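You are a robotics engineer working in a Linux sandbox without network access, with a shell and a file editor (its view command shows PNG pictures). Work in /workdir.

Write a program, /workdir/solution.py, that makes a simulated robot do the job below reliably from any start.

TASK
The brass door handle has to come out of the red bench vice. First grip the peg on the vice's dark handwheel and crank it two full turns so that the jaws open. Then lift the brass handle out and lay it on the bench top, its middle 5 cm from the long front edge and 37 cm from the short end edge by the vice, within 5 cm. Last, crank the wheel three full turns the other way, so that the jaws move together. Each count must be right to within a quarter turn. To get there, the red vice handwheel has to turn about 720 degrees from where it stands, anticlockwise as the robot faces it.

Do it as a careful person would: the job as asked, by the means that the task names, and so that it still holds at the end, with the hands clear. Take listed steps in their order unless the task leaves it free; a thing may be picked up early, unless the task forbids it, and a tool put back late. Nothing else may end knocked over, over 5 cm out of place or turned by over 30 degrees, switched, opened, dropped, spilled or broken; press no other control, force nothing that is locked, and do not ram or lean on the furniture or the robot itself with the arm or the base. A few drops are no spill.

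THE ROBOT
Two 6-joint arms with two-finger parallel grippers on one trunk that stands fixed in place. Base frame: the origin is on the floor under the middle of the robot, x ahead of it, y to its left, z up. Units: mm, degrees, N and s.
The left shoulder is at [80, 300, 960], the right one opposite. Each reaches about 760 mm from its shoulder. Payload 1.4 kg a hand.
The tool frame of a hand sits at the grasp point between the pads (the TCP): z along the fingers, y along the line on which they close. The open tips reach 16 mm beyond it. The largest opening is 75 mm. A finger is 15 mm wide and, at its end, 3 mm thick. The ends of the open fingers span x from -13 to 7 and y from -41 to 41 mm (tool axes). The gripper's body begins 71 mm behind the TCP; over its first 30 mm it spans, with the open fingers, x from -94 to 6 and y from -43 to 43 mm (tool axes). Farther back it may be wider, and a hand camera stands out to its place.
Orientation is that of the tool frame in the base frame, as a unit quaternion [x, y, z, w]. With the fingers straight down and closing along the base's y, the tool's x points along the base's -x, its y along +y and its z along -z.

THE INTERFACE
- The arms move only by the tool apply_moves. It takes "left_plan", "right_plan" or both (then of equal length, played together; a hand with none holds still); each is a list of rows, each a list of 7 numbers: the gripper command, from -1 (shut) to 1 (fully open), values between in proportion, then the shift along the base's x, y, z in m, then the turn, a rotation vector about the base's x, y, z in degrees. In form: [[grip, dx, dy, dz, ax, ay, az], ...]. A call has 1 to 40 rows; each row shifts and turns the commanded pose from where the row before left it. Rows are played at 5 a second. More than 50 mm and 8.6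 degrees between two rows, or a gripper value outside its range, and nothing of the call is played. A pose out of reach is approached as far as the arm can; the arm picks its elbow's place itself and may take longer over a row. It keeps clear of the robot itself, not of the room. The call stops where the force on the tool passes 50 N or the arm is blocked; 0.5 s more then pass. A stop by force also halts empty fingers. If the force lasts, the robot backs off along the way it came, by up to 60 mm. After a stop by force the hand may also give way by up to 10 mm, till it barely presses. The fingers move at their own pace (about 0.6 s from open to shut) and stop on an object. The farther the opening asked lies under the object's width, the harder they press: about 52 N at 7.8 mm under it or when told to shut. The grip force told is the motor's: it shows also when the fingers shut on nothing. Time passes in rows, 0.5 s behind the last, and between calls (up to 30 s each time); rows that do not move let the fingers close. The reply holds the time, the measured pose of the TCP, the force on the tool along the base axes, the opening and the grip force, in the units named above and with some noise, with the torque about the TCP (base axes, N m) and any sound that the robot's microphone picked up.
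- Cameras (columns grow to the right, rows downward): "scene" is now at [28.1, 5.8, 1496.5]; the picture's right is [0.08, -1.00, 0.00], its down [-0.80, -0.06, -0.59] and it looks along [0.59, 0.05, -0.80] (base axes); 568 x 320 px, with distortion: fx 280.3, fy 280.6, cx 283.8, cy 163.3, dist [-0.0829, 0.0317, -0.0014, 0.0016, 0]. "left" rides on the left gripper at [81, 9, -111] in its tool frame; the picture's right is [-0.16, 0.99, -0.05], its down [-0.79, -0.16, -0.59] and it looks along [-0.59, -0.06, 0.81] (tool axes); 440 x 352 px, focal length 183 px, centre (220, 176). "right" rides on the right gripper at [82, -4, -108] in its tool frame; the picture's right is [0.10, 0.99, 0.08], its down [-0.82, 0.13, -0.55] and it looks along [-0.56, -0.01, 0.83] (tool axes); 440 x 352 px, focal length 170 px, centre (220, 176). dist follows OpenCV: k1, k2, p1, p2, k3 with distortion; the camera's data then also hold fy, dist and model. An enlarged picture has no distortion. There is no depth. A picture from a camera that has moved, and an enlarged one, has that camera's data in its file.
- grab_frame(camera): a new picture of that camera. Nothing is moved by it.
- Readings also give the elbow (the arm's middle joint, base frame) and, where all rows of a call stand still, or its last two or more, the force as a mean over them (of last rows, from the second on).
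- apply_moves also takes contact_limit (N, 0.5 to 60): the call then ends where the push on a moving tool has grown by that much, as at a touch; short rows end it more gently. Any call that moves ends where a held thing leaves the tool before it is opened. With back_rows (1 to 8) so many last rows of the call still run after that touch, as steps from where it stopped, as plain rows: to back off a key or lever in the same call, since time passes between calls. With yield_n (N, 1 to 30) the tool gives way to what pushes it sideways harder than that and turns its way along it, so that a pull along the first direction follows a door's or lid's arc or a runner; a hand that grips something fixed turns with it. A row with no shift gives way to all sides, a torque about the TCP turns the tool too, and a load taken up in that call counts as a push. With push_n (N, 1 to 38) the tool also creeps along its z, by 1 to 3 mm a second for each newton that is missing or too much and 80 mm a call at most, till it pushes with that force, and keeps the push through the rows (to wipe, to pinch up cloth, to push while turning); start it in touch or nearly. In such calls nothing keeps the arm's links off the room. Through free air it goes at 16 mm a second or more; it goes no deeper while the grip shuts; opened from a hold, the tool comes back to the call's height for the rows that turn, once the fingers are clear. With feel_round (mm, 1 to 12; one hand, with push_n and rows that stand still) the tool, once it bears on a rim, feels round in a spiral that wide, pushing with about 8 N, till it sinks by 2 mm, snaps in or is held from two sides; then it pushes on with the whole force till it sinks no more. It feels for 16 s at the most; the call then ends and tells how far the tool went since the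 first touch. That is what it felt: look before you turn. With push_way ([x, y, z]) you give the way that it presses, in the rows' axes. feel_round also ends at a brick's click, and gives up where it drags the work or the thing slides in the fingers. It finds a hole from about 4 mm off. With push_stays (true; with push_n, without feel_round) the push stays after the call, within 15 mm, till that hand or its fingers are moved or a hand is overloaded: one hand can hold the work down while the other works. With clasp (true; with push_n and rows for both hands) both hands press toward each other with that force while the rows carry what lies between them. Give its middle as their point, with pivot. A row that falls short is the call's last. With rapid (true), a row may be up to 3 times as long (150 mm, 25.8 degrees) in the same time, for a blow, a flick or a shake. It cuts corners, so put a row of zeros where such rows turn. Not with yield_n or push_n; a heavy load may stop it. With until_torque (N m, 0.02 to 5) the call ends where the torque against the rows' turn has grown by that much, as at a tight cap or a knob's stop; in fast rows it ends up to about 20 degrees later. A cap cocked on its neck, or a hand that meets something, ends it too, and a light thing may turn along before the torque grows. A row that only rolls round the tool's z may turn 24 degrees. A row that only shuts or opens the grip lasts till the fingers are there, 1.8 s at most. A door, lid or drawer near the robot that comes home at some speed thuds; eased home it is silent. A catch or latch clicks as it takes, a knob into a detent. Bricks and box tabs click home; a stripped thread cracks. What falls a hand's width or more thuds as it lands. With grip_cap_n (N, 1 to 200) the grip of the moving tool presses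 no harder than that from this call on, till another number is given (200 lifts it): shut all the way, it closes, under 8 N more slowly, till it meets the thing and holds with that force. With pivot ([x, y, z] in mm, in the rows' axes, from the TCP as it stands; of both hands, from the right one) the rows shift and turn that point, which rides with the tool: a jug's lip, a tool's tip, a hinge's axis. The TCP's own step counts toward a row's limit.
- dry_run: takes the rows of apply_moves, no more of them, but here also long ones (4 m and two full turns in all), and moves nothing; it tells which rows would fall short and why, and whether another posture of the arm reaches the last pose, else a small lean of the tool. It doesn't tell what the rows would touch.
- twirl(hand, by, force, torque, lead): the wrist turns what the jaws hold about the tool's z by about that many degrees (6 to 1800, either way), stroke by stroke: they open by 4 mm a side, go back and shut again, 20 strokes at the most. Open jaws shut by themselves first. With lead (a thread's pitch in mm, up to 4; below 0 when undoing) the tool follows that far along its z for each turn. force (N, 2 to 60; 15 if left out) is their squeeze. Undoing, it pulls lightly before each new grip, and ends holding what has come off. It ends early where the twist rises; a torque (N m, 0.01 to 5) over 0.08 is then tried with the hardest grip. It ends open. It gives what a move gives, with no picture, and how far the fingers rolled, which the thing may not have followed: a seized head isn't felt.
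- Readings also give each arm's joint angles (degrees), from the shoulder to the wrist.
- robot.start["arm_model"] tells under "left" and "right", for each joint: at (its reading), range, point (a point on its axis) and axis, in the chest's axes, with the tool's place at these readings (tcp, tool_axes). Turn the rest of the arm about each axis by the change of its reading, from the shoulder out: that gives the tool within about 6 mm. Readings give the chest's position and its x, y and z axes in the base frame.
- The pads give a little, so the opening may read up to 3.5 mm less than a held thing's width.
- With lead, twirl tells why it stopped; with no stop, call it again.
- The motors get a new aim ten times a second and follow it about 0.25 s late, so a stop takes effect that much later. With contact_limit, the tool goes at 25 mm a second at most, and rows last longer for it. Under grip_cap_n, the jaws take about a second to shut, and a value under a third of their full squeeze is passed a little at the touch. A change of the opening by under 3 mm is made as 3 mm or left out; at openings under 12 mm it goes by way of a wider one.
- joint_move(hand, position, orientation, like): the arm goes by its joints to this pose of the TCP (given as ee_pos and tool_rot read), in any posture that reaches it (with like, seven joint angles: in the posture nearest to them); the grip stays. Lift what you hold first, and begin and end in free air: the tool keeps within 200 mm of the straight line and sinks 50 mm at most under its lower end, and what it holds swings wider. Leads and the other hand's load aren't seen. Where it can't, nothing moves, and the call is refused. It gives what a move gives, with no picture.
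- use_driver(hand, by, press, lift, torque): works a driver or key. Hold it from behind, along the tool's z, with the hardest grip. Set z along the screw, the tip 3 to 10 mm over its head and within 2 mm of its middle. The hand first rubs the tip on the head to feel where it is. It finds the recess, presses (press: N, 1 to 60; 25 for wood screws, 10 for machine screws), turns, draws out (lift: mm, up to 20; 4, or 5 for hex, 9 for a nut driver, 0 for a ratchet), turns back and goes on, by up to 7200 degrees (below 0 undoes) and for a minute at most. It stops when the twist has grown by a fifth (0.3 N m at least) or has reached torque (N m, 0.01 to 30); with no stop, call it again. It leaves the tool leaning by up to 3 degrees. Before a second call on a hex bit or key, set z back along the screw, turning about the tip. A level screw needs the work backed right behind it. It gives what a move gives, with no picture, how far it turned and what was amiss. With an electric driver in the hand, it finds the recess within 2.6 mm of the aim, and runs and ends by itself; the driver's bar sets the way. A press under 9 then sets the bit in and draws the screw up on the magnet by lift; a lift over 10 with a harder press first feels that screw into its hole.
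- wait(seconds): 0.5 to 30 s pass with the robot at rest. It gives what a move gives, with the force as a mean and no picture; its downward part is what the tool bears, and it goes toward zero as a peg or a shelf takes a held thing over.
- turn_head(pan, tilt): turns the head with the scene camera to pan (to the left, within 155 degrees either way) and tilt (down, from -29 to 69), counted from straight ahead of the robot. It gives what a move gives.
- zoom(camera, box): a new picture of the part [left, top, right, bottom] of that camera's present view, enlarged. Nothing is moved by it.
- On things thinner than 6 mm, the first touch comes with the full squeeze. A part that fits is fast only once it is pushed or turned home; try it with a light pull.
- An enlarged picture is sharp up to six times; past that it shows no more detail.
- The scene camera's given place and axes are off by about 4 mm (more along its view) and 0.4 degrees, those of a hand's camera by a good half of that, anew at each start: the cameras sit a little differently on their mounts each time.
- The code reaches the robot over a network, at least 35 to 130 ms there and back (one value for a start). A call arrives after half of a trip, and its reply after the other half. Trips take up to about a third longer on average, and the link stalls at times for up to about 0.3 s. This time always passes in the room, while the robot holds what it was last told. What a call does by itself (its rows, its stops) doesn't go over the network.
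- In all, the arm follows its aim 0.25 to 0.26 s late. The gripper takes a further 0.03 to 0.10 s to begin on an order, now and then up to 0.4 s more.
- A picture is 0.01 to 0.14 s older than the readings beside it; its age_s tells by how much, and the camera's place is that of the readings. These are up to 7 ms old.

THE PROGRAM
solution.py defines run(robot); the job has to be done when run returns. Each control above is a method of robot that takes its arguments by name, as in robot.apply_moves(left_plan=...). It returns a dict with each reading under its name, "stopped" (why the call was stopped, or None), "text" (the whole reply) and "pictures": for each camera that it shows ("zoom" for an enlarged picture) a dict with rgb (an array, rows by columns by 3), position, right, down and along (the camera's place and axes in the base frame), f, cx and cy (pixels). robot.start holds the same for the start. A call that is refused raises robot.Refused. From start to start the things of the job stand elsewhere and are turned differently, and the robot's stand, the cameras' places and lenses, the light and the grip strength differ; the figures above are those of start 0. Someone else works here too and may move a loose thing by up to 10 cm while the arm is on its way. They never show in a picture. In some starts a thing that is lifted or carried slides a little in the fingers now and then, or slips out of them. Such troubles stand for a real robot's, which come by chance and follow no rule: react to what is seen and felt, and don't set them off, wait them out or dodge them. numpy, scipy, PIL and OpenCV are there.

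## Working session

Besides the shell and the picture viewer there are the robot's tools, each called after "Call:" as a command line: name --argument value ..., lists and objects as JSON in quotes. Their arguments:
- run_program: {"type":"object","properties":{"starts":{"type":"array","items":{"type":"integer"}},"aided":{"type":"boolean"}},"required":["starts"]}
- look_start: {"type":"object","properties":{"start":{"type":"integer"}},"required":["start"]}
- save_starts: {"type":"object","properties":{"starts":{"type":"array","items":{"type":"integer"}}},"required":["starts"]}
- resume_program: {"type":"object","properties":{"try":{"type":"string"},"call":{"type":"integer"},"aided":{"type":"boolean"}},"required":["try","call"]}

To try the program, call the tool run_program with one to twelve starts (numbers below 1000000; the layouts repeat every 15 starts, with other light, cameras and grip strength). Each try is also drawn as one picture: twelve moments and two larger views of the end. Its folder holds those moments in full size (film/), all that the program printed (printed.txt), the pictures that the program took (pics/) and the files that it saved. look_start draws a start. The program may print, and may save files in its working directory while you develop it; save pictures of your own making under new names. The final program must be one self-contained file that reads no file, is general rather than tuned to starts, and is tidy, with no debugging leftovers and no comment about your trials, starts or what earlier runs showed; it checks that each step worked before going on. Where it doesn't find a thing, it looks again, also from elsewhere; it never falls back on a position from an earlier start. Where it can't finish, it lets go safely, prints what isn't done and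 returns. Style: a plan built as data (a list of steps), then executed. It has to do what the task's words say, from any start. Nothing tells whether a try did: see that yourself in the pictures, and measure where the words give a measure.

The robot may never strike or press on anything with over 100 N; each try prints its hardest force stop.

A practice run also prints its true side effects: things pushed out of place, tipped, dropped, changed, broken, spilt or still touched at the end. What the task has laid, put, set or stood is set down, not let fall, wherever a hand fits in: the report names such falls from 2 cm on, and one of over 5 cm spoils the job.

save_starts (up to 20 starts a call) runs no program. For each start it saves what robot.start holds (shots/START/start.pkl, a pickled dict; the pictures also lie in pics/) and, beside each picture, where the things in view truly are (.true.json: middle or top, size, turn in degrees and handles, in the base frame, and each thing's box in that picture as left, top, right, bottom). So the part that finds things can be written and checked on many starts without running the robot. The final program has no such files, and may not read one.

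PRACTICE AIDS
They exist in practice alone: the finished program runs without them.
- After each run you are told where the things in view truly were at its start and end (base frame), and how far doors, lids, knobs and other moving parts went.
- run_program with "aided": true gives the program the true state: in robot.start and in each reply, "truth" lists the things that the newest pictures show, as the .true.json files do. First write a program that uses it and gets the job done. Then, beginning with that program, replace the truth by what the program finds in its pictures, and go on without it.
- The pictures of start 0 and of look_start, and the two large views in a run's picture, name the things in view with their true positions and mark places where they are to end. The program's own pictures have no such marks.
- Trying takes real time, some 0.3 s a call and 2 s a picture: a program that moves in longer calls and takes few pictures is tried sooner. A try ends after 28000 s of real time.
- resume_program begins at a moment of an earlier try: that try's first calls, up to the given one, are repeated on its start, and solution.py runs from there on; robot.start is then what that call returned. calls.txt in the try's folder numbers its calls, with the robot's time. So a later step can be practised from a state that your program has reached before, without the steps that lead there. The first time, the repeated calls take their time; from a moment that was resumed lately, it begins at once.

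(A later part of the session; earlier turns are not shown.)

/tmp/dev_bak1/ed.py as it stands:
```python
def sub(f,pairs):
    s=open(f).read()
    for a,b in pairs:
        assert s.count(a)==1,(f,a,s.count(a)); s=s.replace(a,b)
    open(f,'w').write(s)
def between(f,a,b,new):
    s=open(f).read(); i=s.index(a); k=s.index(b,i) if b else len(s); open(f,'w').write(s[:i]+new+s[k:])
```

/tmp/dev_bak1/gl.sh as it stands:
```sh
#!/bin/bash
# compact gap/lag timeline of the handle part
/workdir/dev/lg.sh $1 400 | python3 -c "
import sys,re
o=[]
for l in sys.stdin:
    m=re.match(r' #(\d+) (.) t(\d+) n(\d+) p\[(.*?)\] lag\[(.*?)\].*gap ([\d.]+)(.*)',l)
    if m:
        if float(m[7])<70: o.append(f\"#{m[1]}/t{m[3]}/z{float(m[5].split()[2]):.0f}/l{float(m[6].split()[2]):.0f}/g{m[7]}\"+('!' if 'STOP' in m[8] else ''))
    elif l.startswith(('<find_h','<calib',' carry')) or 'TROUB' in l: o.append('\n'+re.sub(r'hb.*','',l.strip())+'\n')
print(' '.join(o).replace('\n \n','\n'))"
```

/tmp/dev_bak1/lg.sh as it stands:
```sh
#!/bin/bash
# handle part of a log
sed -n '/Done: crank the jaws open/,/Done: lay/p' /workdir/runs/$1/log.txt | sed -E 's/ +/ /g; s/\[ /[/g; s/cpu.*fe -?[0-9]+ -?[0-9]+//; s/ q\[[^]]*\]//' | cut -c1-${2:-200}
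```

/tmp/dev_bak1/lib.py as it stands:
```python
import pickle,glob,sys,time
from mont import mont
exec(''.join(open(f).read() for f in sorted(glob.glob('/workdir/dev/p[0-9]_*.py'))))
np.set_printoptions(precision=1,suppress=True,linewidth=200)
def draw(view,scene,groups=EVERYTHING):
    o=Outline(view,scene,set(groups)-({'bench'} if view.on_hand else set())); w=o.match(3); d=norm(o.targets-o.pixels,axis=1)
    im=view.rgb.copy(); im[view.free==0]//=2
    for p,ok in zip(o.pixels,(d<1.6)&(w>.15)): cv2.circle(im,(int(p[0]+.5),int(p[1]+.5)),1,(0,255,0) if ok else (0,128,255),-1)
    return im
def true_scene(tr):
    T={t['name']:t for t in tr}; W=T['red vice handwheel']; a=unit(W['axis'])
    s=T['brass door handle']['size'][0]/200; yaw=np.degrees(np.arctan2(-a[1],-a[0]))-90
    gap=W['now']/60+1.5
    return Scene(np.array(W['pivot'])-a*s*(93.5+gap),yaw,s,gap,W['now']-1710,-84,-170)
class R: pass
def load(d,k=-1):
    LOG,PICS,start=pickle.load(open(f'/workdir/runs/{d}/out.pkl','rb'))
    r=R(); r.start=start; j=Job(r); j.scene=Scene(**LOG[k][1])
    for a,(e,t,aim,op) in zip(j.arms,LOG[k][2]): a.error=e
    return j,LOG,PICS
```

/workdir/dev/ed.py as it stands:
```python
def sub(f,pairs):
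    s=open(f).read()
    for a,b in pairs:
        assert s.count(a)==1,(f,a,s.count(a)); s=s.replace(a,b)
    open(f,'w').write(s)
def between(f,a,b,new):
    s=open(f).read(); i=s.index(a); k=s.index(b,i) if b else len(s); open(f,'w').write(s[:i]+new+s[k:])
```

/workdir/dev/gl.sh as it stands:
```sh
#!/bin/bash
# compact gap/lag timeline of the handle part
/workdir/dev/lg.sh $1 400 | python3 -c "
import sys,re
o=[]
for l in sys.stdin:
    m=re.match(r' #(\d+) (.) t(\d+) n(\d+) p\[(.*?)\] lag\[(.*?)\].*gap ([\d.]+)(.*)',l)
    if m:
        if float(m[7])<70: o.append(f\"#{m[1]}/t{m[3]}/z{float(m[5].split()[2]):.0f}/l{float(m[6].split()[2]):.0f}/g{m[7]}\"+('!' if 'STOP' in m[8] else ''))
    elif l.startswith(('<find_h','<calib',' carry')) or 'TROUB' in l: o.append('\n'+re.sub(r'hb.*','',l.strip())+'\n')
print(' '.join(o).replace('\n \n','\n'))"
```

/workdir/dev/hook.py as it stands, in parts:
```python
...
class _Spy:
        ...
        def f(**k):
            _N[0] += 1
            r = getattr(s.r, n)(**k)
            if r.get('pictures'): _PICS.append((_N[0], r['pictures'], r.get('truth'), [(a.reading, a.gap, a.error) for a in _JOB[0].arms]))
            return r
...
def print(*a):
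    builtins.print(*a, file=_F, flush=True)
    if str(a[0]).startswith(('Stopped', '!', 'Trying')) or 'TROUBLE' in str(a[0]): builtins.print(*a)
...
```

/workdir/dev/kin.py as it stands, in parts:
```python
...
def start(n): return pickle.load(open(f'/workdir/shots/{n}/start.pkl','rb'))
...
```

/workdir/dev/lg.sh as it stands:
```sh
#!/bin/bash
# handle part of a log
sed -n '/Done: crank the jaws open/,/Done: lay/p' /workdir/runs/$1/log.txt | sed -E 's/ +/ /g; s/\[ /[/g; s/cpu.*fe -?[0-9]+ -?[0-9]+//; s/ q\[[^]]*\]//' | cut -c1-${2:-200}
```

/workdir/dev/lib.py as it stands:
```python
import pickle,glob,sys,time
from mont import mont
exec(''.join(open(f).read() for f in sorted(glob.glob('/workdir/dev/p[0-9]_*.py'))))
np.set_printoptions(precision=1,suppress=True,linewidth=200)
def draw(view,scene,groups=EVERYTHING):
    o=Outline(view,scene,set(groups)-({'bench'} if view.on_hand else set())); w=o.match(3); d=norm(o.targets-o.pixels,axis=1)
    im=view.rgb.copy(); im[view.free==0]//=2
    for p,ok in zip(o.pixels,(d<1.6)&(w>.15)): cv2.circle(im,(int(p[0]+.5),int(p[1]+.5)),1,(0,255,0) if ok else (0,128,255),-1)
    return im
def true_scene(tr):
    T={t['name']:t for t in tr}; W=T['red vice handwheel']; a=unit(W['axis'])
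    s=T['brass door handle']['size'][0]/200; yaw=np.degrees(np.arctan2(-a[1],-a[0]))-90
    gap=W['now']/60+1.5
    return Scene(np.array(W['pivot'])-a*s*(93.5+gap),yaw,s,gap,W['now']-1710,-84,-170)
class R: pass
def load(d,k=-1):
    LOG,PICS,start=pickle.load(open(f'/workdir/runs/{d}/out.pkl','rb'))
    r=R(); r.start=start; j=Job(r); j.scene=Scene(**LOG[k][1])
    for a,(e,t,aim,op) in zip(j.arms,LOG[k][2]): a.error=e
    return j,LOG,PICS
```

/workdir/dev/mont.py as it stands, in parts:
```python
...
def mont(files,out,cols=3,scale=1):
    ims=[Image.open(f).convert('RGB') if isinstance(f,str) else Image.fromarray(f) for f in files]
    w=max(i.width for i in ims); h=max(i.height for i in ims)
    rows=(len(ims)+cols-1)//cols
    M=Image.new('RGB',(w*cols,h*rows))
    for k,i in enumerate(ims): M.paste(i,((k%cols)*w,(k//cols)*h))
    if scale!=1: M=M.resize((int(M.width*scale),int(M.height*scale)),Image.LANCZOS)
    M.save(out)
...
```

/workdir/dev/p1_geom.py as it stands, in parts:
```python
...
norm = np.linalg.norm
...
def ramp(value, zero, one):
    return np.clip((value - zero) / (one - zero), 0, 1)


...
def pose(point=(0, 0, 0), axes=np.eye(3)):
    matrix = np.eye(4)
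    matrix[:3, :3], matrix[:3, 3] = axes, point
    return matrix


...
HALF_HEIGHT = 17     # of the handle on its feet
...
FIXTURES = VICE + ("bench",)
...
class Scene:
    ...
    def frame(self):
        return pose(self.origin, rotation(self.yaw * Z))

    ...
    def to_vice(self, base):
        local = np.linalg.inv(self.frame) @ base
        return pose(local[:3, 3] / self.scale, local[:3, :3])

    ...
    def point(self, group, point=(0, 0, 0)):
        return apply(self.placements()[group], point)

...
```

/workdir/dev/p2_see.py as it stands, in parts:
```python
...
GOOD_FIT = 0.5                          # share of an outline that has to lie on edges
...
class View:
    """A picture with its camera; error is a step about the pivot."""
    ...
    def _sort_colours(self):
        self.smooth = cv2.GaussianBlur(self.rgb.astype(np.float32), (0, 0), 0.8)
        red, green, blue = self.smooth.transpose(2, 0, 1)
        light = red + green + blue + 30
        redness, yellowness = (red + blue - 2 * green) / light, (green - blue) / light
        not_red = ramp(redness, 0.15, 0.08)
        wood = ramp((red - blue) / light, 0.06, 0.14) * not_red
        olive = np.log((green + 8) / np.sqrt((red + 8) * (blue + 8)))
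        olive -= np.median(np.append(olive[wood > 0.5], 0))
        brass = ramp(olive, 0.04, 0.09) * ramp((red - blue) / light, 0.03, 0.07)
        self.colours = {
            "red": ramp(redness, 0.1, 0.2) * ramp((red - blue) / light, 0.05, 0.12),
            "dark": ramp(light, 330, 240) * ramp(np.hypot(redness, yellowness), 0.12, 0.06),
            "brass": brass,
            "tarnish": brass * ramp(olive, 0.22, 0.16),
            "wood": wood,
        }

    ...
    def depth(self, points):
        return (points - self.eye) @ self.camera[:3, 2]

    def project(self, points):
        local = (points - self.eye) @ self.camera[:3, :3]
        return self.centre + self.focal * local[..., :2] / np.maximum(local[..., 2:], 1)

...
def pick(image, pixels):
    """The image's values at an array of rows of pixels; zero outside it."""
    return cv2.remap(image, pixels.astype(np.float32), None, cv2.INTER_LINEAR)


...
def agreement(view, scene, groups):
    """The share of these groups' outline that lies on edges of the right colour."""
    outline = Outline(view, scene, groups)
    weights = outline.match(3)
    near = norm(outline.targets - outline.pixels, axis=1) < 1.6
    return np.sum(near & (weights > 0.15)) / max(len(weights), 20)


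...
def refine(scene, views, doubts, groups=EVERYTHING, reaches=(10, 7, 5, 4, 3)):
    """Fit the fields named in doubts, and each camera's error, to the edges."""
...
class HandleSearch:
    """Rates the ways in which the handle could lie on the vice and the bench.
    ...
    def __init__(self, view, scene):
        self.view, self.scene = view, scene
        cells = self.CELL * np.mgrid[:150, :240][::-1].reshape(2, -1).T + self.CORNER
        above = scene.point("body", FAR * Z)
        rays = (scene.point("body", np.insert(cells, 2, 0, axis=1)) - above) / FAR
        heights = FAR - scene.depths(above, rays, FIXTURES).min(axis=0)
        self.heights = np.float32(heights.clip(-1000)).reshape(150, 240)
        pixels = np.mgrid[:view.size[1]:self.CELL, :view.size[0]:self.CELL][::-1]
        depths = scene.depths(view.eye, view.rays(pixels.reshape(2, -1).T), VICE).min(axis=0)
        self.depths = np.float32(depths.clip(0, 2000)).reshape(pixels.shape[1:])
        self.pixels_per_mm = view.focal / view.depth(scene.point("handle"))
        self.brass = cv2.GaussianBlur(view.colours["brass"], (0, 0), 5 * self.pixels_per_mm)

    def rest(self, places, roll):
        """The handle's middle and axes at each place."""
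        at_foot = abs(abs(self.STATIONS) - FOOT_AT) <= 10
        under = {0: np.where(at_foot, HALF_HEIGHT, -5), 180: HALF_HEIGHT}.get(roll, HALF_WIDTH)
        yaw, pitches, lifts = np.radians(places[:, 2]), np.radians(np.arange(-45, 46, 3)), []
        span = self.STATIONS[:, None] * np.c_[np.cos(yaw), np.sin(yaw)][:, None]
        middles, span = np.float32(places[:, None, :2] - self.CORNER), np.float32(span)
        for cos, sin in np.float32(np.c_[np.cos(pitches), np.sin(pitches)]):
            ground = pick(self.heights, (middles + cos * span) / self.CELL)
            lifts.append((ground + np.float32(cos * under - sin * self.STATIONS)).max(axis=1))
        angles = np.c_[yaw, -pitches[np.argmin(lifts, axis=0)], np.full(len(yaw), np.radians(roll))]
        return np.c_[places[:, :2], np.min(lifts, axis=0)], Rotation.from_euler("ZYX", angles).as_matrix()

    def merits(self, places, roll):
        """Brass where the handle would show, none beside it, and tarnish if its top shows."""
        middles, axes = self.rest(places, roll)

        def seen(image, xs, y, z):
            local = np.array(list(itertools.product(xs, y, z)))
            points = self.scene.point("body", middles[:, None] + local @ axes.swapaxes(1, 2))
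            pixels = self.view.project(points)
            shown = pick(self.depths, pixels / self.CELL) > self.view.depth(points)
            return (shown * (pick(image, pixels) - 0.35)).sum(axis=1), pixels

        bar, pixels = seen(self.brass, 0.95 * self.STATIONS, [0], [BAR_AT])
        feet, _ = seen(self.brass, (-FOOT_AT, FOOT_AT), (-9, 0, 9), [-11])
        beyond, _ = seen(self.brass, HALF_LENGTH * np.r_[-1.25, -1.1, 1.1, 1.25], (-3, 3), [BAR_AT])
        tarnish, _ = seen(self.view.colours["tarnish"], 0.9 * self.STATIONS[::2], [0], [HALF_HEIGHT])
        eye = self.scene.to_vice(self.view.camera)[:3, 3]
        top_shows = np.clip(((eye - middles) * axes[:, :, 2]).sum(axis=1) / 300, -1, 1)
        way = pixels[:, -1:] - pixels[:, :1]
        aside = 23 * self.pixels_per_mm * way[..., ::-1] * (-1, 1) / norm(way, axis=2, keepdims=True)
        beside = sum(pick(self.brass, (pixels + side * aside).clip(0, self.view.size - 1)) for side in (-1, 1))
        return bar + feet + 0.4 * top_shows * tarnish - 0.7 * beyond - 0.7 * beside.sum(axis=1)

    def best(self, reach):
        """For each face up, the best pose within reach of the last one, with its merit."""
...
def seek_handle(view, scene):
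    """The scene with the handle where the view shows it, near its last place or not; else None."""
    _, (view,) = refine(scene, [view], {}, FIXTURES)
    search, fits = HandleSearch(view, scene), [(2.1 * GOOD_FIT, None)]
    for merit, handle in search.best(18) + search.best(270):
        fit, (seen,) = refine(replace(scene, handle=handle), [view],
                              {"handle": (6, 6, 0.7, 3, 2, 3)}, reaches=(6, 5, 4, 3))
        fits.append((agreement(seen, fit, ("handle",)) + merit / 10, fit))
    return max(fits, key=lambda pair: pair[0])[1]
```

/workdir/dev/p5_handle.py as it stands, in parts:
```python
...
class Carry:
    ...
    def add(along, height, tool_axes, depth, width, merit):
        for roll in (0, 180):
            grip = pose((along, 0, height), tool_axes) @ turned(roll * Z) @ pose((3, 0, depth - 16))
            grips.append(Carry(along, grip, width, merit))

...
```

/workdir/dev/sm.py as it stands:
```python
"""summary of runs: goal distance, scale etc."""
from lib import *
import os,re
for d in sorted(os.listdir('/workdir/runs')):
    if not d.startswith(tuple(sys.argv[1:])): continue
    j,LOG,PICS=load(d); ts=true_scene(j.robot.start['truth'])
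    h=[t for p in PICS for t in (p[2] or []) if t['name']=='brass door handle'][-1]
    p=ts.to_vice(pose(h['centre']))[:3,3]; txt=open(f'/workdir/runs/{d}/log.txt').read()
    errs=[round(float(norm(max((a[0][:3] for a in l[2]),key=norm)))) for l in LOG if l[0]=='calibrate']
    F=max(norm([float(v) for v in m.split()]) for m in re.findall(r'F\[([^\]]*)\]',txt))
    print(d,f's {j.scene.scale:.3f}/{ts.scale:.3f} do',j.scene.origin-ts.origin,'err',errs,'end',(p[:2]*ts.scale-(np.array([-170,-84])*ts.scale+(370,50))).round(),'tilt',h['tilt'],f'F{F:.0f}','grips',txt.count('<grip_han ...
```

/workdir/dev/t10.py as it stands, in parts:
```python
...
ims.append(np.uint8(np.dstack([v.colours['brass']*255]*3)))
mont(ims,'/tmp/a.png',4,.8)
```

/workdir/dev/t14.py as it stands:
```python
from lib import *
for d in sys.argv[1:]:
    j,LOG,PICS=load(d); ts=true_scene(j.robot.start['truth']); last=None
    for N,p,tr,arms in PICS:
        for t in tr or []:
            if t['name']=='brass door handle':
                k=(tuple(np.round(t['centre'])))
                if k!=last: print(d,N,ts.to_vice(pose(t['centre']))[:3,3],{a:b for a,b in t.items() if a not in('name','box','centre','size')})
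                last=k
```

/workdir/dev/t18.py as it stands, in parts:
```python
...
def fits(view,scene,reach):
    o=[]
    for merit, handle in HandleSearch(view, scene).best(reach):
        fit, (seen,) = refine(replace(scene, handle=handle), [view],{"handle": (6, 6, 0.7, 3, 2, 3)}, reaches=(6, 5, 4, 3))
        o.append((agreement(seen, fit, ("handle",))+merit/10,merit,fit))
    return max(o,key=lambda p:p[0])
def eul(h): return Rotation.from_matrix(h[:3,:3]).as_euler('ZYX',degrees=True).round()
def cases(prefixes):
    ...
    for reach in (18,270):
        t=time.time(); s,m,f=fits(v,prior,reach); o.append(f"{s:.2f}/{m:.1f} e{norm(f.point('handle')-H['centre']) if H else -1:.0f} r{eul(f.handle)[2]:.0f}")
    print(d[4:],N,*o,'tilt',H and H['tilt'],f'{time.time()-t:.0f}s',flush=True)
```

```bash
cd /workdir/dev && for r in 38 13 27; do echo "== $r"; ./gl.sh 022_start$r | sed -E 's/#[0-9]+\/t[0-9]+\///g' | cut -c1-700; done; python3 t14.py 022_start13; python3 sm.py 022; ./lg.sh 022_start32 200 | sed -n '/<grip_h/,/<let_go/p' | sed -E 's/ r t[0-9]+//' | cut -c1-120
```

```text
== 38

<find_handle>  h[0.7 -32.9 10. -0.2 -0.1 -0.2] 
carry right 80 43 40 [-70.7 50.9 -49.1] [70.7 50.9 -49.1]
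<calibrate>  h[0.4 -32.5 10. -0.1 -0.3 0.3] 
 z990/l1/g60.8 z992/l0/g60.8 z974/l-2/g60.8 z974/l-3/g60.8 z974/l-4/g42.5 z986/l-0/g42.5 z987/l-0/g42.5 z996/l8/g42.5 z999/l11/g42.5 z1000/l14/g42.5 z1002/l16/g42.5 z1009/l26/g42.5 z1009/l35/g42.5 z1012/l42/g42.5 z1020/l42/g42.5 z1024/l37/g42.5 z1019/l38/g42.5 z1021/l36/g42.5 z1023/l34/g42.5 z961/l32/g42.5 z965/l24/g42.5 z958/l24/g42.5 z952/l30/g42.5 z945/l23/g42.5 z932/l-9/g42.5 z930/l-8/g54.4 z977/l3/g54.4 
<find_handle>  h[196.7 -24.7 -43. -3. 0.6 -1.5] 

== 13

<find_handle>  h[1.3 -34.7 10. 0.6 -0.7 0. ] 
carry right 80 43 40 [-70.7 50.9 -49.1] [70.7 50.9 -49.1]
<calibrate>  h[1.1 -34. 9.9 0.4 -0.4 0.7] 
 z944/l0/g41.9 z953/l5/g41.9 z955/l7/g41.9 z955/l9/g41.9 z956/l10/g41.9 z968/l15/g41.9 z970/l19/g41.9 z970/l22/g41.9 z970/l26/g41.9 z983/l30/g41.2 z987/l32/g41.1 z986/l36/g41.1 z988/l39/g41.1 z985/l40/g40.9 z985/l45/g40.9 z985/l49/g40.9 z985/l54/g40.9 z1001/l37/g40.5 z998/l32/g40.4 z994/l29/g40.2 z1002/l0/g0.0! 
<lift_handle> TROUBLE the handle slipped out of the fingers
 z1001/l2/g12.0 z1043/l-0/g12.0 
<find_handle>  h[85. -13.3 7.9 -85.4 11. 38.7] 
carry right 0 12 62 [-50. 86.6 -0. ] [86.6 50. 0. ]
<calibrate>  h[83.5 -7.5 8.1 -86.7 11.6 38.6] 
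 z963/l-4/g30.1 z961/l-4/g30.1 z939/l-2/g30.1 z940/l-3/g23.7 z943/l2/g23.7 z943/l6/g23.7 z943/l11/g23.7 z944/l14/g23.7 z944/l17/g23.7 z944/l21/g23.7 z946/l28/g23.7 z947/l37/g23.7 z954/l39/g23.7 z958/l38/g23.7 z964/l42/g23.7 z969/l41/g23.7 z968/l41/g23.7 z971/l39/g23.7 z971/l36/g23.7 z971/l33/g23.7 z974/l31/g23.7 z973/l27/g23.7 z972/l24/g23.7 z971/l21/g23.7 z943/l10/g23.7 z936/l7/g23.7 z929/l8/g23.7 z922/l15/g23.7 z912/l12/g23.7 z904/l-7/g23.7 z903/l-16/g23.7 z897/l-10/g35.7 z955/l8/g35.7 
<find_handle>  h[200.5 -23.7 -43. -1.7 0.7 2.8] 

== 27

<find_handle>  h[1.3 -34.8 10. 0.8 -0.6 -0.4] 
carry right 80 43 40 [-70.7 50.9 -49.1] [70.7 50.9 -49.1]
<calibrate>  h[1.7 -33.9 9.9 -0.2 -0.5 0.5] 
 z954/l-2/g41.8 z964/l3/g41.8 z965/l4/g41.8 z965/l5/g41.8 z966/l6/g41.8 z977/l11/g41.8 z979/l14/g41.8 z979/l18/g41.8 z980/l21/g41.8 z989/l28/g41.8 z995/l31/g41.8 z996/l33/g41.8 z994/l35/g41.8 z995/l38/g41.8 z996/l40/g41.8 z1003/l33/g41.8 z1000/l33/g41.8 z1001/l32/g41.8 z946/l24/g41.8 z940/l23/g41.8 z938/l25/g41.8 z930/l20/g41.8 z923/l22/g41.8 z911/l-7/g41.8 z911/l-16/g41.8 z914/l-20/g53.7 z960/l2/g53.9 
<find_handle>  h[201.1 -18. -46. -86.3 2.3 -1.6] 

022_start13 1 [ -0.3 -21.6  10. ] {'yaw': 39.0, 'tilt': 0, 'foot_top_z': [925.0, 959.0]}
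022_start13 45 [ -0.4 -33.   10. ] {'yaw': 39.0, 'tilt': 0, 'foot_top_z': [925.0, 959.0]}
022_start13 77 [75.1 -2.3 -3. ] {'yaw': 55.0, 'tilt': 28, 'foot_top_z': [867.0, 991.0]}
022_start13 116 [197.7 -23.1 -43. ] {'yaw': 41.0, 'tilt': 0, 'foot_top_z': [872.0, 906.0]}
022_start13 s 0.985/1.000 do [-0.4 -0.6  0.2] err [12, 12, 12, 11] end [-2. 11.] tilt 0 F15 grips 2 strokes 10 stops 1
022_start27 s 0.982/1.000 do [-5.3 -0.6  4.9] err [4, 8, 8] end [-1. 16.] tilt 90 F21 grips 1 strokes 10 stops 0
022_start32 s 0.997/1.000 do [ 9.1  0.6 -9.9] err [9, 9, 10] end [-6. 17.] tilt 0 F15 grips 1 strokes 10 stops 0
022_start38 s 1.015/1.020 do [ 7.1 -3.1 -3.6] err [6, 9, 9, 9] end [ 2. 10.] tilt 0 F12 grips 1 strokes 12 stops 0
<grip_handle>  h[0.6 -32.8 10.1 -0.5 -0.2 0.5] hb[725.7 -63.8 941.2] 
 #56 n3 p[663.1 -136. 952. ] lag[-0.1 -6.3 -3.2 -0.8 0.8 -0.4] F[-6. -1.6 -1.6] M[8. -12. -1.] gap 42.1 
 #57 n1 p[663.3 -138.2 953.6] lag[0.6 -6.4 -0.9 -0.7 0.1 -0.8] F[-6.8 -2.3 -1.8] M[9. -10. 3.] gap 42.1 
 #58 n1 p[663.8 -139.8 954.7] lag[0.8 -5.3 0.6 -0.3 -0.4 -1. ] F[-1.9 0.7 -1.3] M[-4. -5. 2.] gap 42.1 
 #59 n3 p[656.8 -147.4 963.2] lag[-3.4 -8.6 9.2 -0.8 -0.1 -0.5] F[-0.2 0.5 -1.7] M[14. -15. 4.] gap 42.1 
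 #60 n1 p[651.5 -151.3 967.3] lag[-1.2 -6.5 13.8 -0.1 -1.4 -0.6] F[6.3 4.7 -0.7] M[4. 4. 2.] gap 42.1 
 #61 n1 p[649.7 -152.3 967.4] lag[1.8 -4.3 19. 0.4 -2.5 -0.7] F[6.5 3.9 -1.1] M[0. 6. -5.] gap 42.1 
 #62 n1 p[649.7 -151.9 967.4] lag[4.4 -2.6 24.3 0.7 -3.4 -0.7] F[0.7 -0.5 -3.8] M[-2. -5. 2.] gap 42.1 
 #63 n3 p[639.4 -160.9 977.2] lag[6.2 -1.8 31.2 1.4 -4.6 -0.5] F[6.2 3.2 -1.8] M[-7. 8. -2.] gap 42.1 
 #64 n1 p[638.7 -160.9 977. ] lag[11. 0.6 42.3 2.3 -6.6 -0.3] F[-0.3 -0.1 -5.3] M[-12. 13. 4.] gap 42.1 
 #65 n2 p[642.5 -158.8 988.6] lag[11.8 0.8 41.7 2.4 -6.9 -0.4] F[3.5 1.9 -2.6] M[-13. 22. 3.] gap 42.1 
 #66 n2 p[645.5 -158.2 992.6] lag[8.7 0.1 36.9 2.5 -6.3 -0.3] F[12.1 3.5 -1.1] M[-21. 24. 2.] gap 42.1 
 #67 n5 p[613.1 -188.6 993.8] lag[8.8 -0.6 35.7 2. -6.6 -0. ] F[7. 2.7 -3. ] M[-17. 21. -6.] gap 42.1 
 #68 n1 p[611. -189.8 990.1] lag[10.1 0.1 36.3 2.1 -6.5 -0.1] F[4.2 2.1 -2.1] M[-15. 25. -2.] gap 42.1 
 #69 n4 p[581.3 -217.3 993.3] lag[11. -0.1 33.1 1.8 -6.3 0.2] F[5.3 2.5 -1.2] M[-14. 22. -7.] gap 42.1 
 #70 n8 p[554.9 -241.5 933.1] lag[12.3 -0.2 30. 1.4 -6.1 0.2] F[3.2 1.6 -1.5] M[-12. 26. -4.] gap 42.1 
 #71 n1 p[555.7 -242.2 934. ] lag[14.2 0.8 23.9 0.9 -5.6 0.2] F[-2. -0.5 -0.6] M[-11. 18. -6.] gap 42.1 
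 #72 n1 p[556.3 -242.3 924.3] lag[15.6 1.8 27.7 1. -6. 0. ] F[1.6 0.9 -2.3] M[-15. 24. -9.] gap 42.1 
<lift_handle>  h[0.6 -32.8 10.1 -0.5 -0.2 0.5] hb[725.7 -63.8 941.2] 
 #73 n3 p[519.8 -263.3 924.7] lag[11.7 1.6 27.3 0.9 -6. 0.3] F[6.9 2.6 -3.3] M[-14. 24. -6.] gap 42.1 
 #74 n2 p[515.2 -263.1 919.9] lag[16.4 1.3 19.4 1.2 -4.6 0.2] F[-5.9 -0.4 -3.3] M[-19. 7. 2.] gap 42.1 
 #75 n1 p[517.2 -262.7 912.8] lag[16.7 1.5 21.7 1.2 -4.9 0.1] F[-4.3 0.5 -2.9] M[-18. 14. -1.] gap 42.1 
 #76 n7 p[519.1 -261.6 901.8] lag[-1.1 -0.8 -7.8 0.2 0.5 -0.1] F[-4.2 -0.1 3.2] M[-6. 21. -5.] gap 42.1 
 #77 n2 p[524.7 -261. 901.2] lag[-6.7 -1.4 -17.2 0.1 1.9 -0.2] F[-3. -1.8 6.4] M[-8. 17. 3.] gap 42.1 
 #78 n3 p[528.1 -263. 904.7] lag[-10.1 0.6 -20.7 0.5 3.1 0.4] F[-4.5 -0.7 7.6] M[5. 6. 14.] gap 53.7 
 #79 n11 p[483.6 -271.1 953.1] lag[-4.3 -2.3 -0.1 0. 0.3 0.1] F[3.7 1.8 -0.4] M[6. -8. -4.] gap 54.0 
<let_go>  h[198. -30.8 -31.5 -8.9 -0.7 0.4] hb[585.5 -202. 899.7] 
```

```bash
cd /workdir/dev && python3 - <<'E'
from t18 import *
ims=[]
for d,N,prior,v,H in cases(['022_start13']):
    if not 70<N<100: continue
    _,(v,)=refine(prior,[v],{},FIXTURES); S=HandleSearch(v,prior)
    for m,h in S.best(270):
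        f,(seen,)=refine(replace(prior,handle=h),[v],{"handle": (6, 6, 0.7, 3, 2, 3)}, reaches=(6, 5, 4, 3))
        print(N,round(float(m),1),h[:3,3],eul(h),round(agreement(seen,f,('handle',)),2),f.handle[:3,3],eul(f.handle))
    ims.append(draw(v,seek_handle(v,prior))); ims.append(v.rgb)
    for pl in ([75,-2,16],[75,-5,16],[75,-8,16]):
        mid,ax=S.rest(np.array([pl],float),0); print(S.merits(np.array([pl],float),0),mid,eul(pose(axes=ax[0])))
mont(ims,'/tmp/a.png',2,1)
E
```

```text
77 9.7 [76.1 -6.9 -4. ] [13. 27.  0.] 0.58 [75.9 -2.9 -3.9] [13. 27. -2.]
77 7.2 [87.6 -5.3 13.8] [29. 39. 90.] 0.47 [87.7 -2.1 13.9] [29. 39. 90.]
77 7.8 [83.9  7.3  0.5] [  9.  27. 180.] 0.39 [82.3 11.3  0.6] [  10.   27. -180.]
77 8.5 [76.5 -5.3 -4.7] [  7.  24. -90.] 0.81 [74.4 -1.9 -4.7] [ 11.  23. -86.]
[8.] [[75. -2. -4.]] [16. 27.  0.]
[8.8] [[75. -5. -4.]] [16. 27.  0.]
[8.3] [[75. -8. -4.]] [16. 27.  0.]
```

View /tmp/a.png

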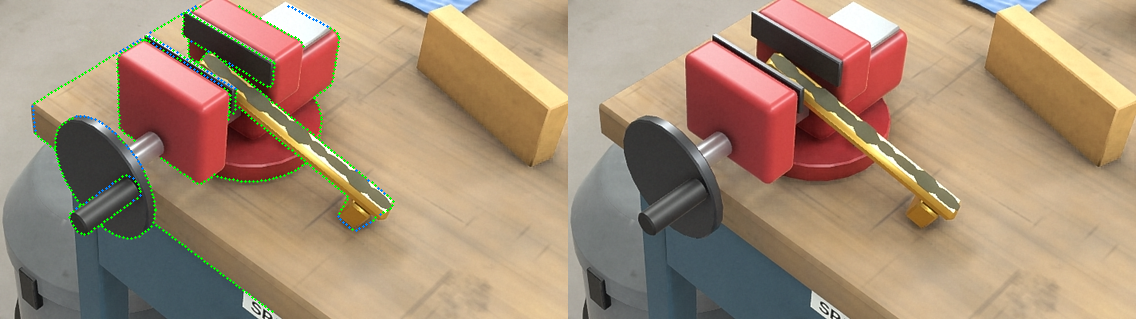

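```bash
cd /workdir/dev && python3 - <<'E'
from t18 import *
from PIL import Image
ims=[]
def crop(v,c,r):
    p=v.project(np.array(c,float)); k=r*v.focal/v.depth(np.array(c,float))
    M=np.array([[200/k,0,200-p[0]*200/k],[0,200/k,150-p[1]*200/k]]); return cv2.warpAffine(v.rgb,M,(400,300),flags=cv2.INTER_CUBIC)
for d,lo,hi in (('022_start13',77,90),('022_start27',80,100),('019_start32',83,88),('015_start13',100,112),('019_start45',76,78),('019_start35',67,69)):
    j,LOG,PICS=load(d); k=0
    for N,p,tr,_ in PICS:
        H=[x for x in tr or [] if x['name']=='brass door handle']
        if lo<N<=hi and 'zoom' in p and H and k<2: ims.append(crop(View(p['zoom']),H[0]['centre'],125)); k+=1; print(d,N,H[0]['tilt'])
mont(ims,'/tmp/a.png',3,1)
E
```

```text
022_start13 80 28
022_start27 84 90
022_start27 87 90
019_start32 84 101
019_start32 87 101
015_start13 106 180
015_start13 109 180
019_start45 77 0
019_start35 68 90
019_start35 69 90
```

View /tmp/a.png

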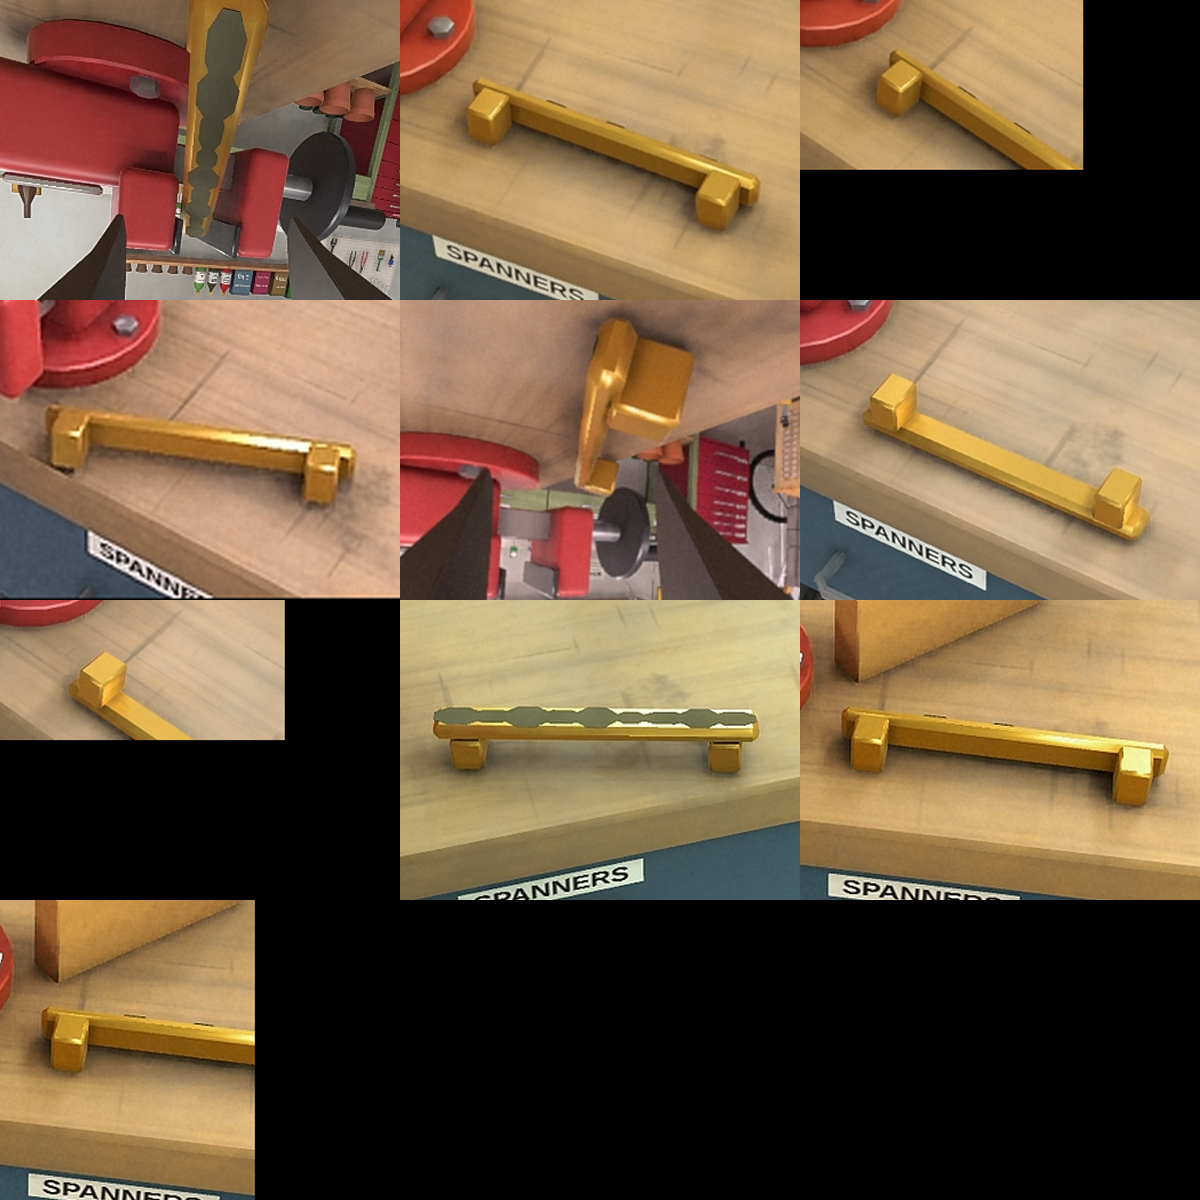

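```bash
cd /workdir/dev && cat > t21.py <<'E'
from t18 import *
seen=set(); out={}
for d,N,prior,v,H in cases(['014','015','018','019','021','022']):
    if not H: continue
    key=(d,tuple(np.round(H['centre'],-1)))
    if key in seen or norm(H['centre']-prior.origin)<55: continue
    p=v.project(np.array(H['centre'],float))
    if not (abs(p/v.size-.5)<.25).all(): continue
    seen.add(key)
    _,(v,)=refine(prior,[v],{},FIXTURES)
    prior=replace(prior,handle=prior.to_vice(pose(H['centre'],prior.frame[:3,:3])))
    r,g,b=v.smooth.transpose(2,0,1); light=r+g+b+30; wood=v.colours['wood']>.5
    warm=np.log((r+8)/(g+8)); warm-=np.median(warm[wood])
    new=v.colours['brass']*ramp(warm,-0.03,-0.08)*ramp(light/np.median(light[wood]),1.1,0.95)
    o=[]
    for m,h in [HandleSearch(v,prior).best(18)[i] for i in (0,3)]:
        px=v.project(replace(prior,handle=h).point('handle',np.c_[np.linspace(-40,90,11),np.zeros(11),np.full(11,17)]))[None]
        o+=[pick(im,px).mean() for im in (v.colours['tarnish'],np.float32(new))]
    out.setdefault(H['tilt']<45,[]).append(o)
np.set_printoptions(precision=2)
for k,o in out.items(): print('top up' if k else 'other',len(o),'\n',np.percentile(o,[0,10,50,90,100],axis=0).T)
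E
python3 t21.py
```

```text
top up 25 
 [[0.09 0.54 0.74 0.88 1.  ]
 [0.01 0.05 0.21 0.83 1.  ]
 [0.   0.15 0.43 0.7  1.  ]
 [0.   0.03 0.39 0.69 1.  ]]
other 11 
 [[0.03 0.15 0.29 0.72 0.74]
 [0.   0.   0.   0.01 0.04]
 [0.   0.   0.02 0.12 0.15]
 [0.   0.   0.   0.01 0.02]]
```

```bash
cd /workdir/dev && python3 - <<'E'
s=open('t21.py').read()
s=s.replace("    o=[]\n","""    def rel(x): return x-np.median(x[wood])
    dim=ramp(rel(np.log(light)),0.05,-0.1)
    ims=[np.float32(x) for x in (ramp(warm,-0.03,-0.08)*dim, ramp(warm,-0.03,-0.08), v.colours['brass'])]
    o=[]
""").replace("(v.colours['tarnish'],np.float32(new))]","ims]+[np.median(pick(np.float32(x),px)) for x in (warm,rel(np.log(light)))]")
open('t21.py','w').write(s)
E
python3 t21.py
```

```text
top up 25 
 [[ 0.07  0.15  0.39  0.99  1.  ]
 [ 0.11  0.2   0.47  0.99  1.  ]
 [ 0.09  0.7   0.8   0.91  1.  ]
 [-0.15 -0.14 -0.04  0.05  0.24]
 [-0.55 -0.46 -0.36 -0.06  0.14]
 [ 0.07  0.23  0.96  1.    1.  ]
 [ 0.07  0.31  0.96  1.    1.  ]
 [ 0.    0.19  0.47  0.88  1.  ]
 [-0.15 -0.15 -0.13  0.01  0.29]
 [-0.56 -0.53 -0.43 -0.25  0.15]]
other 11 
 [[ 0.    0.    0.    0.01  0.02]
 [ 0.    0.    0.15  0.39  0.39]
 [ 0.91  0.96  0.99  1.    1.  ]
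 [-0.02  0.01  0.05  0.07  0.08]
 [-0.39 -0.27 -0.15  0.    0.03]
 [ 0.    0.    0.    0.    0.01]
 [ 0.    0.    0.    0.13  0.18]
 [ 0.22  0.42  1.    1.    1.  ]
 [ 0.01  0.02  0.07  0.18  0.18]
 [-0.54 -0.5  -0.32 -0.09 -0.05]]
```

```bash
cd /workdir/dev && python3 - <<'E'
from ed import *
between('p2_see.py','        olive = np.log((green + 8)','        self.colours = {','''        logs = np.log(self.smooth + 8)
        tones = np.dstack([logs @ (1, -1, 0), logs @ (-0.5, 1, -0.5), logs @ (0, 1, -1), np.log(light)])
        tones -= np.median(np.vstack([tones[wood > 0.5], np.zeros(4)]), axis=0)     # against the wood's
        warm, olive, yellow, bright = np.float32(tones).transpose(2, 0, 1)
''')
sub('p2_see.py',[('''            "brass": brass,
            "tarnish": brass * ramp(olive, 0.22, 0.16),
''','''            "brass": ramp(olive, 0.04, 0.09) * ramp((red - blue) / light, 0.03, 0.07),
            "tarnish": ramp(warm, -0.03, -0.08) * ramp(yellow, -0.22, -0.12) * ramp(bright, 0.05, -0.1),
'''),
('''        self.brass = cv2.GaussianBlur(view.colours["brass"], (0, 0), 5 * self.pixels_per_mm)
''','''        brass, tarnish = view.colours["brass"], view.colours["tarnish"]
        self.brass, self.tarnish = (cv2.GaussianBlur(image, (0, 0), 5 * self.pixels_per_mm).clip(0, 1)
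                                    for image in (np.maximum(brass, tarnish), 2.5 * tarnish))
'''),
('''        tarnish, _ = seen(self.view.colours["tarnish"], 0.9 * self.STATIONS[::2], [0], [HALF_HEIGHT])
''','''        tarnish, _ = seen(self.tarnish, 0.9 * self.STATIONS[::2], [0], [HALF_HEIGHT])
'''),
('''.sum(axis=1) / 300, -1, 1)''','''.sum(axis=1) / 200, -1, 1)'''),
('0.4 * top_shows','0.5 * top_shows')])
s=open('t18.py').read()
s=s.replace("    print(d[4:],N,*o,'tilt',H and H['tilt'],f'{time.time()-t:.0f}s',flush=True)","    print(d[9:],N,o[0],o[1] if o[0][5:]!=o[1][5:] else '=','t',H and H['tilt'],flush=True)")
open('t18.py','w').write(s)
E
(python3 t18.py 019_start3 022 > a.txt &  python3 t18.py 019_start4 018 015_start13 015_start27 021_start38 > b.txt; wait); cat a.txt b.txt | paste - - - 
```

```text
31 43 1.36/7.0 e13 r1 1.53/7.0 e6 r0 t 0	31 74 2.54/18.7 e6 r-2 2.54/18.8 e6 r-2 t 0	32 43 1.44/7.1 e17 r1 1.43/7.2 e17 r1 t 0
32 69 0.37/1.4 e22 r-90 0.72/1.7 e210 r-0 t 101	32 84 2.50/16.9 e13 r-89 = t 101	32 95 2.62/16.8 e13 r-88 = t 101
33 49 1.33/6.8 e23 r0 = t 0	33 84 2.59/18.9 e15 r-3 = t 0	34 47 1.48/7.5 e9 r1 = t 0
34 79 2.58/18.8 e4 r-2 = t 0	35 43 1.40/7.8 e3 r-1 1.62/8.2 e1 r-1 t 0	35 68 2.67/17.0 e2 r-83 2.66/17.0 e1 r-83 t 90
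36 46 1.50/7.5 e9 r1 = t 0	36 77 2.66/16.8 e5 r-87 = t 90	37 46 1.60/7.0 e11 r-0 1.36/6.9 e11 r1 t 0
37 72 0.33/0.5 e119 r-90 1.44/4.6 e10 r2 t 26	37 87 0.54/-1.6 e74 r-0 1.41/4.5 e10 r2 t 26	38 43 1.52/6.9 e8 r-0 1.56/7.0 e8 r-0 t 0
38 72 0.84/2.5 e61 r0 0.64/2.4 e135 r-0 t 26	38 101 1.71/10.3 e19 r-0 2.19/12.7 e11 r-1 t 26	39 45 1.52/7.1 e11 r0 = t 0
39 78 2.60/18.9 e9 r-2 = t 0	13 46 1.52/7.1 e2 r1 1.33/7.3 e11 r1 t 0	13 77 2.50/15.5 e2 r-3 = t 28
13 117 2.68/19.1 e1 r-2 = t 0	27 46 1.50/7.1 e7 r1 = t 0	27 84 2.65/16.9 e7 r-86 = t 90
32 45 1.36/7.2 e18 r1 1.42/7.2 e17 r1 t 0	32 83 2.60/18.8 e12 r-3 2.59/18.8 e13 r-3 t 0	38 43 1.42/6.9 e13 r1 1.47/6.9 e11 r0 t 0
38 77 2.59/18.8 e10 r-3 = t 0	13 36 1.35/7.3 e17 r1 1.52/7.2 e9 r1 t 0	13 66 0.14/-2.7 e19 r90 0.21/2.1 e250 r-90 t 180
13 106 2.53/17.4 e10 r178 2.39/17.4 e10 r179 t 180	27 38 1.44/7.2 e19 r1 1.50/7.2 e9 r1 t 0	27 68 0.23/-0.1 e147 r-180 1.94/10.6 e7 r91 t 101
27 83 0.25/-0.2 e149 r-180 1.81/11.0 e12 r179 t 101	27 109 2.46/16.5 e9 r93 = t 90	27 45 1.55/7.1 e8 r1 = t 0
27 76 2.56/16.9 e8 r-90 = t 101	29 65 1.27/5.8 e7 r1 1.29/6.3 e40 r-1 t 0	29 97 2.70/19.1 e8 r-1 = t 0
9 52 1.58/6.9 e9 r0 1.50/6.9 e8 r0 t 0	9 85 2.56/18.7 e7 r-2 = t 0	40 51 1.61/9.2 e12 r-1 1.64/9.4 e12 r-1 t 0
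44 70 1.45/7.5 e12 r1 1.44/7.6 e29 r1 t 0	44 99 2.72/19.2 e15 r-2 = t 0	45 46 1.66/9.0 e7 r-2 1.67/9.2 e7 r-2 t 0
45 77 2.56/16.8 e7 r-4 = t 0	45 124 2.53/16.6 e7 r-4 = t 0	38 43 1.44/6.9 e13 r1 1.47/6.9 e12 r1 t 0
```

```bash
cd /workdir/dev && python3 - <<'E'
from t18 import *
ims=[]
for dd,n in (('018_start29',65),('019_start33',49),('019_start38',72)):
  for d,N,prior,v,H in cases([dd]):
    if N!=n: continue
    _,(v,)=refine(prior,[v],{},FIXTURES); s,m,f=max(fits(v,prior,18),fits(v,prior,270),key=lambda p:p[0])
    ims+=[draw(v,f,('handle',)),np.uint8(255*np.dstack([v.colours['brass'],v.colours['tarnish'],v.colours['red']*.5]))]
mont(ims,'/tmp/a.png',2,.9)
E
```

```text
(no output)
```

View /tmp/a.png

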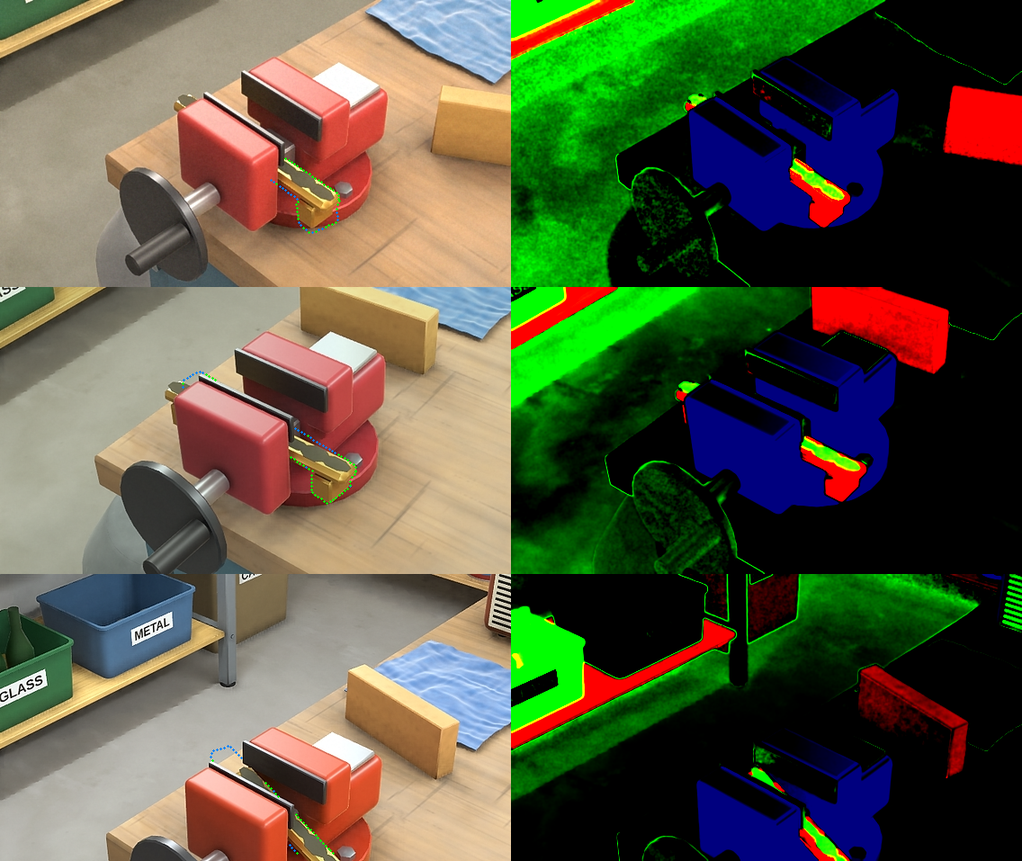

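```bash
cd /workdir/dev && python3 - <<'E'
from ed import *
between('p2_see.py','        brass, tarnish = view.colours["brass"]','    def rest(','''        blur = functools.partial(cv2.GaussianBlur, ksize=(0, 0), sigmaX=5 * self.pixels_per_mm)
        self.brass = blur(view.colours["brass"])
        self.tarnish = ramp(blur(view.colours["tarnish"]), 0, 0.4) * ramp(self.brass, 0.1, 0.3)

''')
between('p2_see.py','    search, fits = Handle','    return max(fits, key=lambda pair: pair[0])[1]','''    search, fits = HandleSearch(view, scene), [(0, None)]
    for reach, favour in ((18, 0.2), (270, 0)):
        for merit, handle in search.best(reach):
            fit, (seen,) = refine(replace(scene, handle=handle), [view],
                                  {"handle": (6, 6, 0.7, 3, 2, 3)}, reaches=(6, 5, 4, 3))
            merit = agreement(seen, fit, ("handle",)) + merit / 10
            if merit > 2 * GOOD_FIT:
                fits.append((merit + favour, fit))
''')
s=open('t18.py').read()
s=s.replace("e{norm(f.point('handle')-H['centre']) if H else -1:.0f}","e{norm(f.handle[:3,3]-TS[d].to_vice(pose(H['centre']))[:3,3]) if H else -1:.0f}").replace("    j,LOG,PICS=load(d)\n","    j,LOG,PICS=load(d); TS[d]=true_scene(j.robot.start['truth'])\n").replace("def eul","TS={}\ndef eul").replace("{s:.2f}/{m:.1f} ","{s:.2f} ")
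open('t18.py','w').write(s)
E
(python3 t18.py 019_start3 022 > a.txt &  python3 t18.py 019_start4 018 015_start13 015_start27 021_start38 > b.txt; wait); cat a.txt b.txt | paste - - - -
```

```text
31 43 1.13 e9 r-0 1.12 e10 r-0 t 0	31 74 2.09 e2 r-2 = t 0	32 43 1.35 e6 r1 1.33 e7 r1 t 0	32 69 0.37 e10 r-90 0.70 e208 r0 t 101
32 84 2.50 e3 r-89 = t 101	32 95 2.62 e3 r-88 = t 101	33 49 1.21 e10 r1 = t 0	33 84 2.29 e2 r-3 = t 0
34 47 1.40 e8 r1 = t 0	34 79 2.38 e1 r-3 = t 0	35 43 1.55 e1 r-2 = t 0	35 68 2.67 e4 r-83 = t 90
36 46 1.30 e8 r1 1.44 e6 r1 t 0	36 77 2.67 e3 r-87 = t 90	37 46 1.27 e10 r1 1.29 e7 r1 t 0	37 72 0.38 e115 r-90 1.42 e2 r2 t 26
37 87 0.35 e65 r-0 1.40 e2 r1 t 26	38 43 1.47 e2 r0 = t 0	38 72 0.80 e56 r-0 0.44 e163 r-180 t 26	38 101 1.34 e13 r-3 1.84 e2 r-2 t 26
39 45 1.40 e1 r0 = t 0	39 78 2.25 e3 r-2 = t 0	13 46 1.42 e2 r0 1.45 e2 r1 t 0	13 77 2.15 e1 r-4 = t 28
13 117 2.46 e3 r-2 = t 0	27 46 1.06 e10 r0 1.38 e2 r1 t 0	27 84 2.65 e2 r-86 = t 90	32 45 1.28 e7 r1 1.19 e7 r-0 t 0
32 83 2.29 e3 r-3 = t 0	38 43 1.36 e5 r0 1.40 e3 r0 t 0	38 77 2.26 e2 r-3 = t 0	13 36 1.44 e1 r1 = t 0
13 66 0.14 e8 r90 0.51 e261 r-180 t 180	13 106 2.53 e2 r178 2.39 e2 r179 t 180	27 38 1.40 e1 r1 = t 0	27 68 0.20 e138 r180 1.95 e5 r91 t 101
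27 83 0.30 e141 r-180 1.81 e3 r179 t 101	27 109 2.22 e2 r93 = t 90	27 45 1.42 e1 r1 = t 0	27 76 2.57 e3 r-90 = t 101
29 65 1.46 e2 r1 1.32 e7 r0 t 0	29 97 2.44 e2 r-2 = t 0	9 52 1.18 e8 r1 1.39 e1 r0 t 0	9 85 2.12 e3 r-2 = t 0
40 51 1.56 e2 r-1 1.58 e3 r-1 t 0	44 70 1.47 e2 r1 1.42 e3 r2 t 0	44 99 2.36 e1 r-2 2.44 e2 r-1 t 0	45 46 1.54 e1 r-2 = t 0
45 77 2.24 e3 r-4 = t 0	45 124 1.94 e4 r-2 = t 0	38 43 1.36 e5 r0 1.40 e3 r0 t 0	
```

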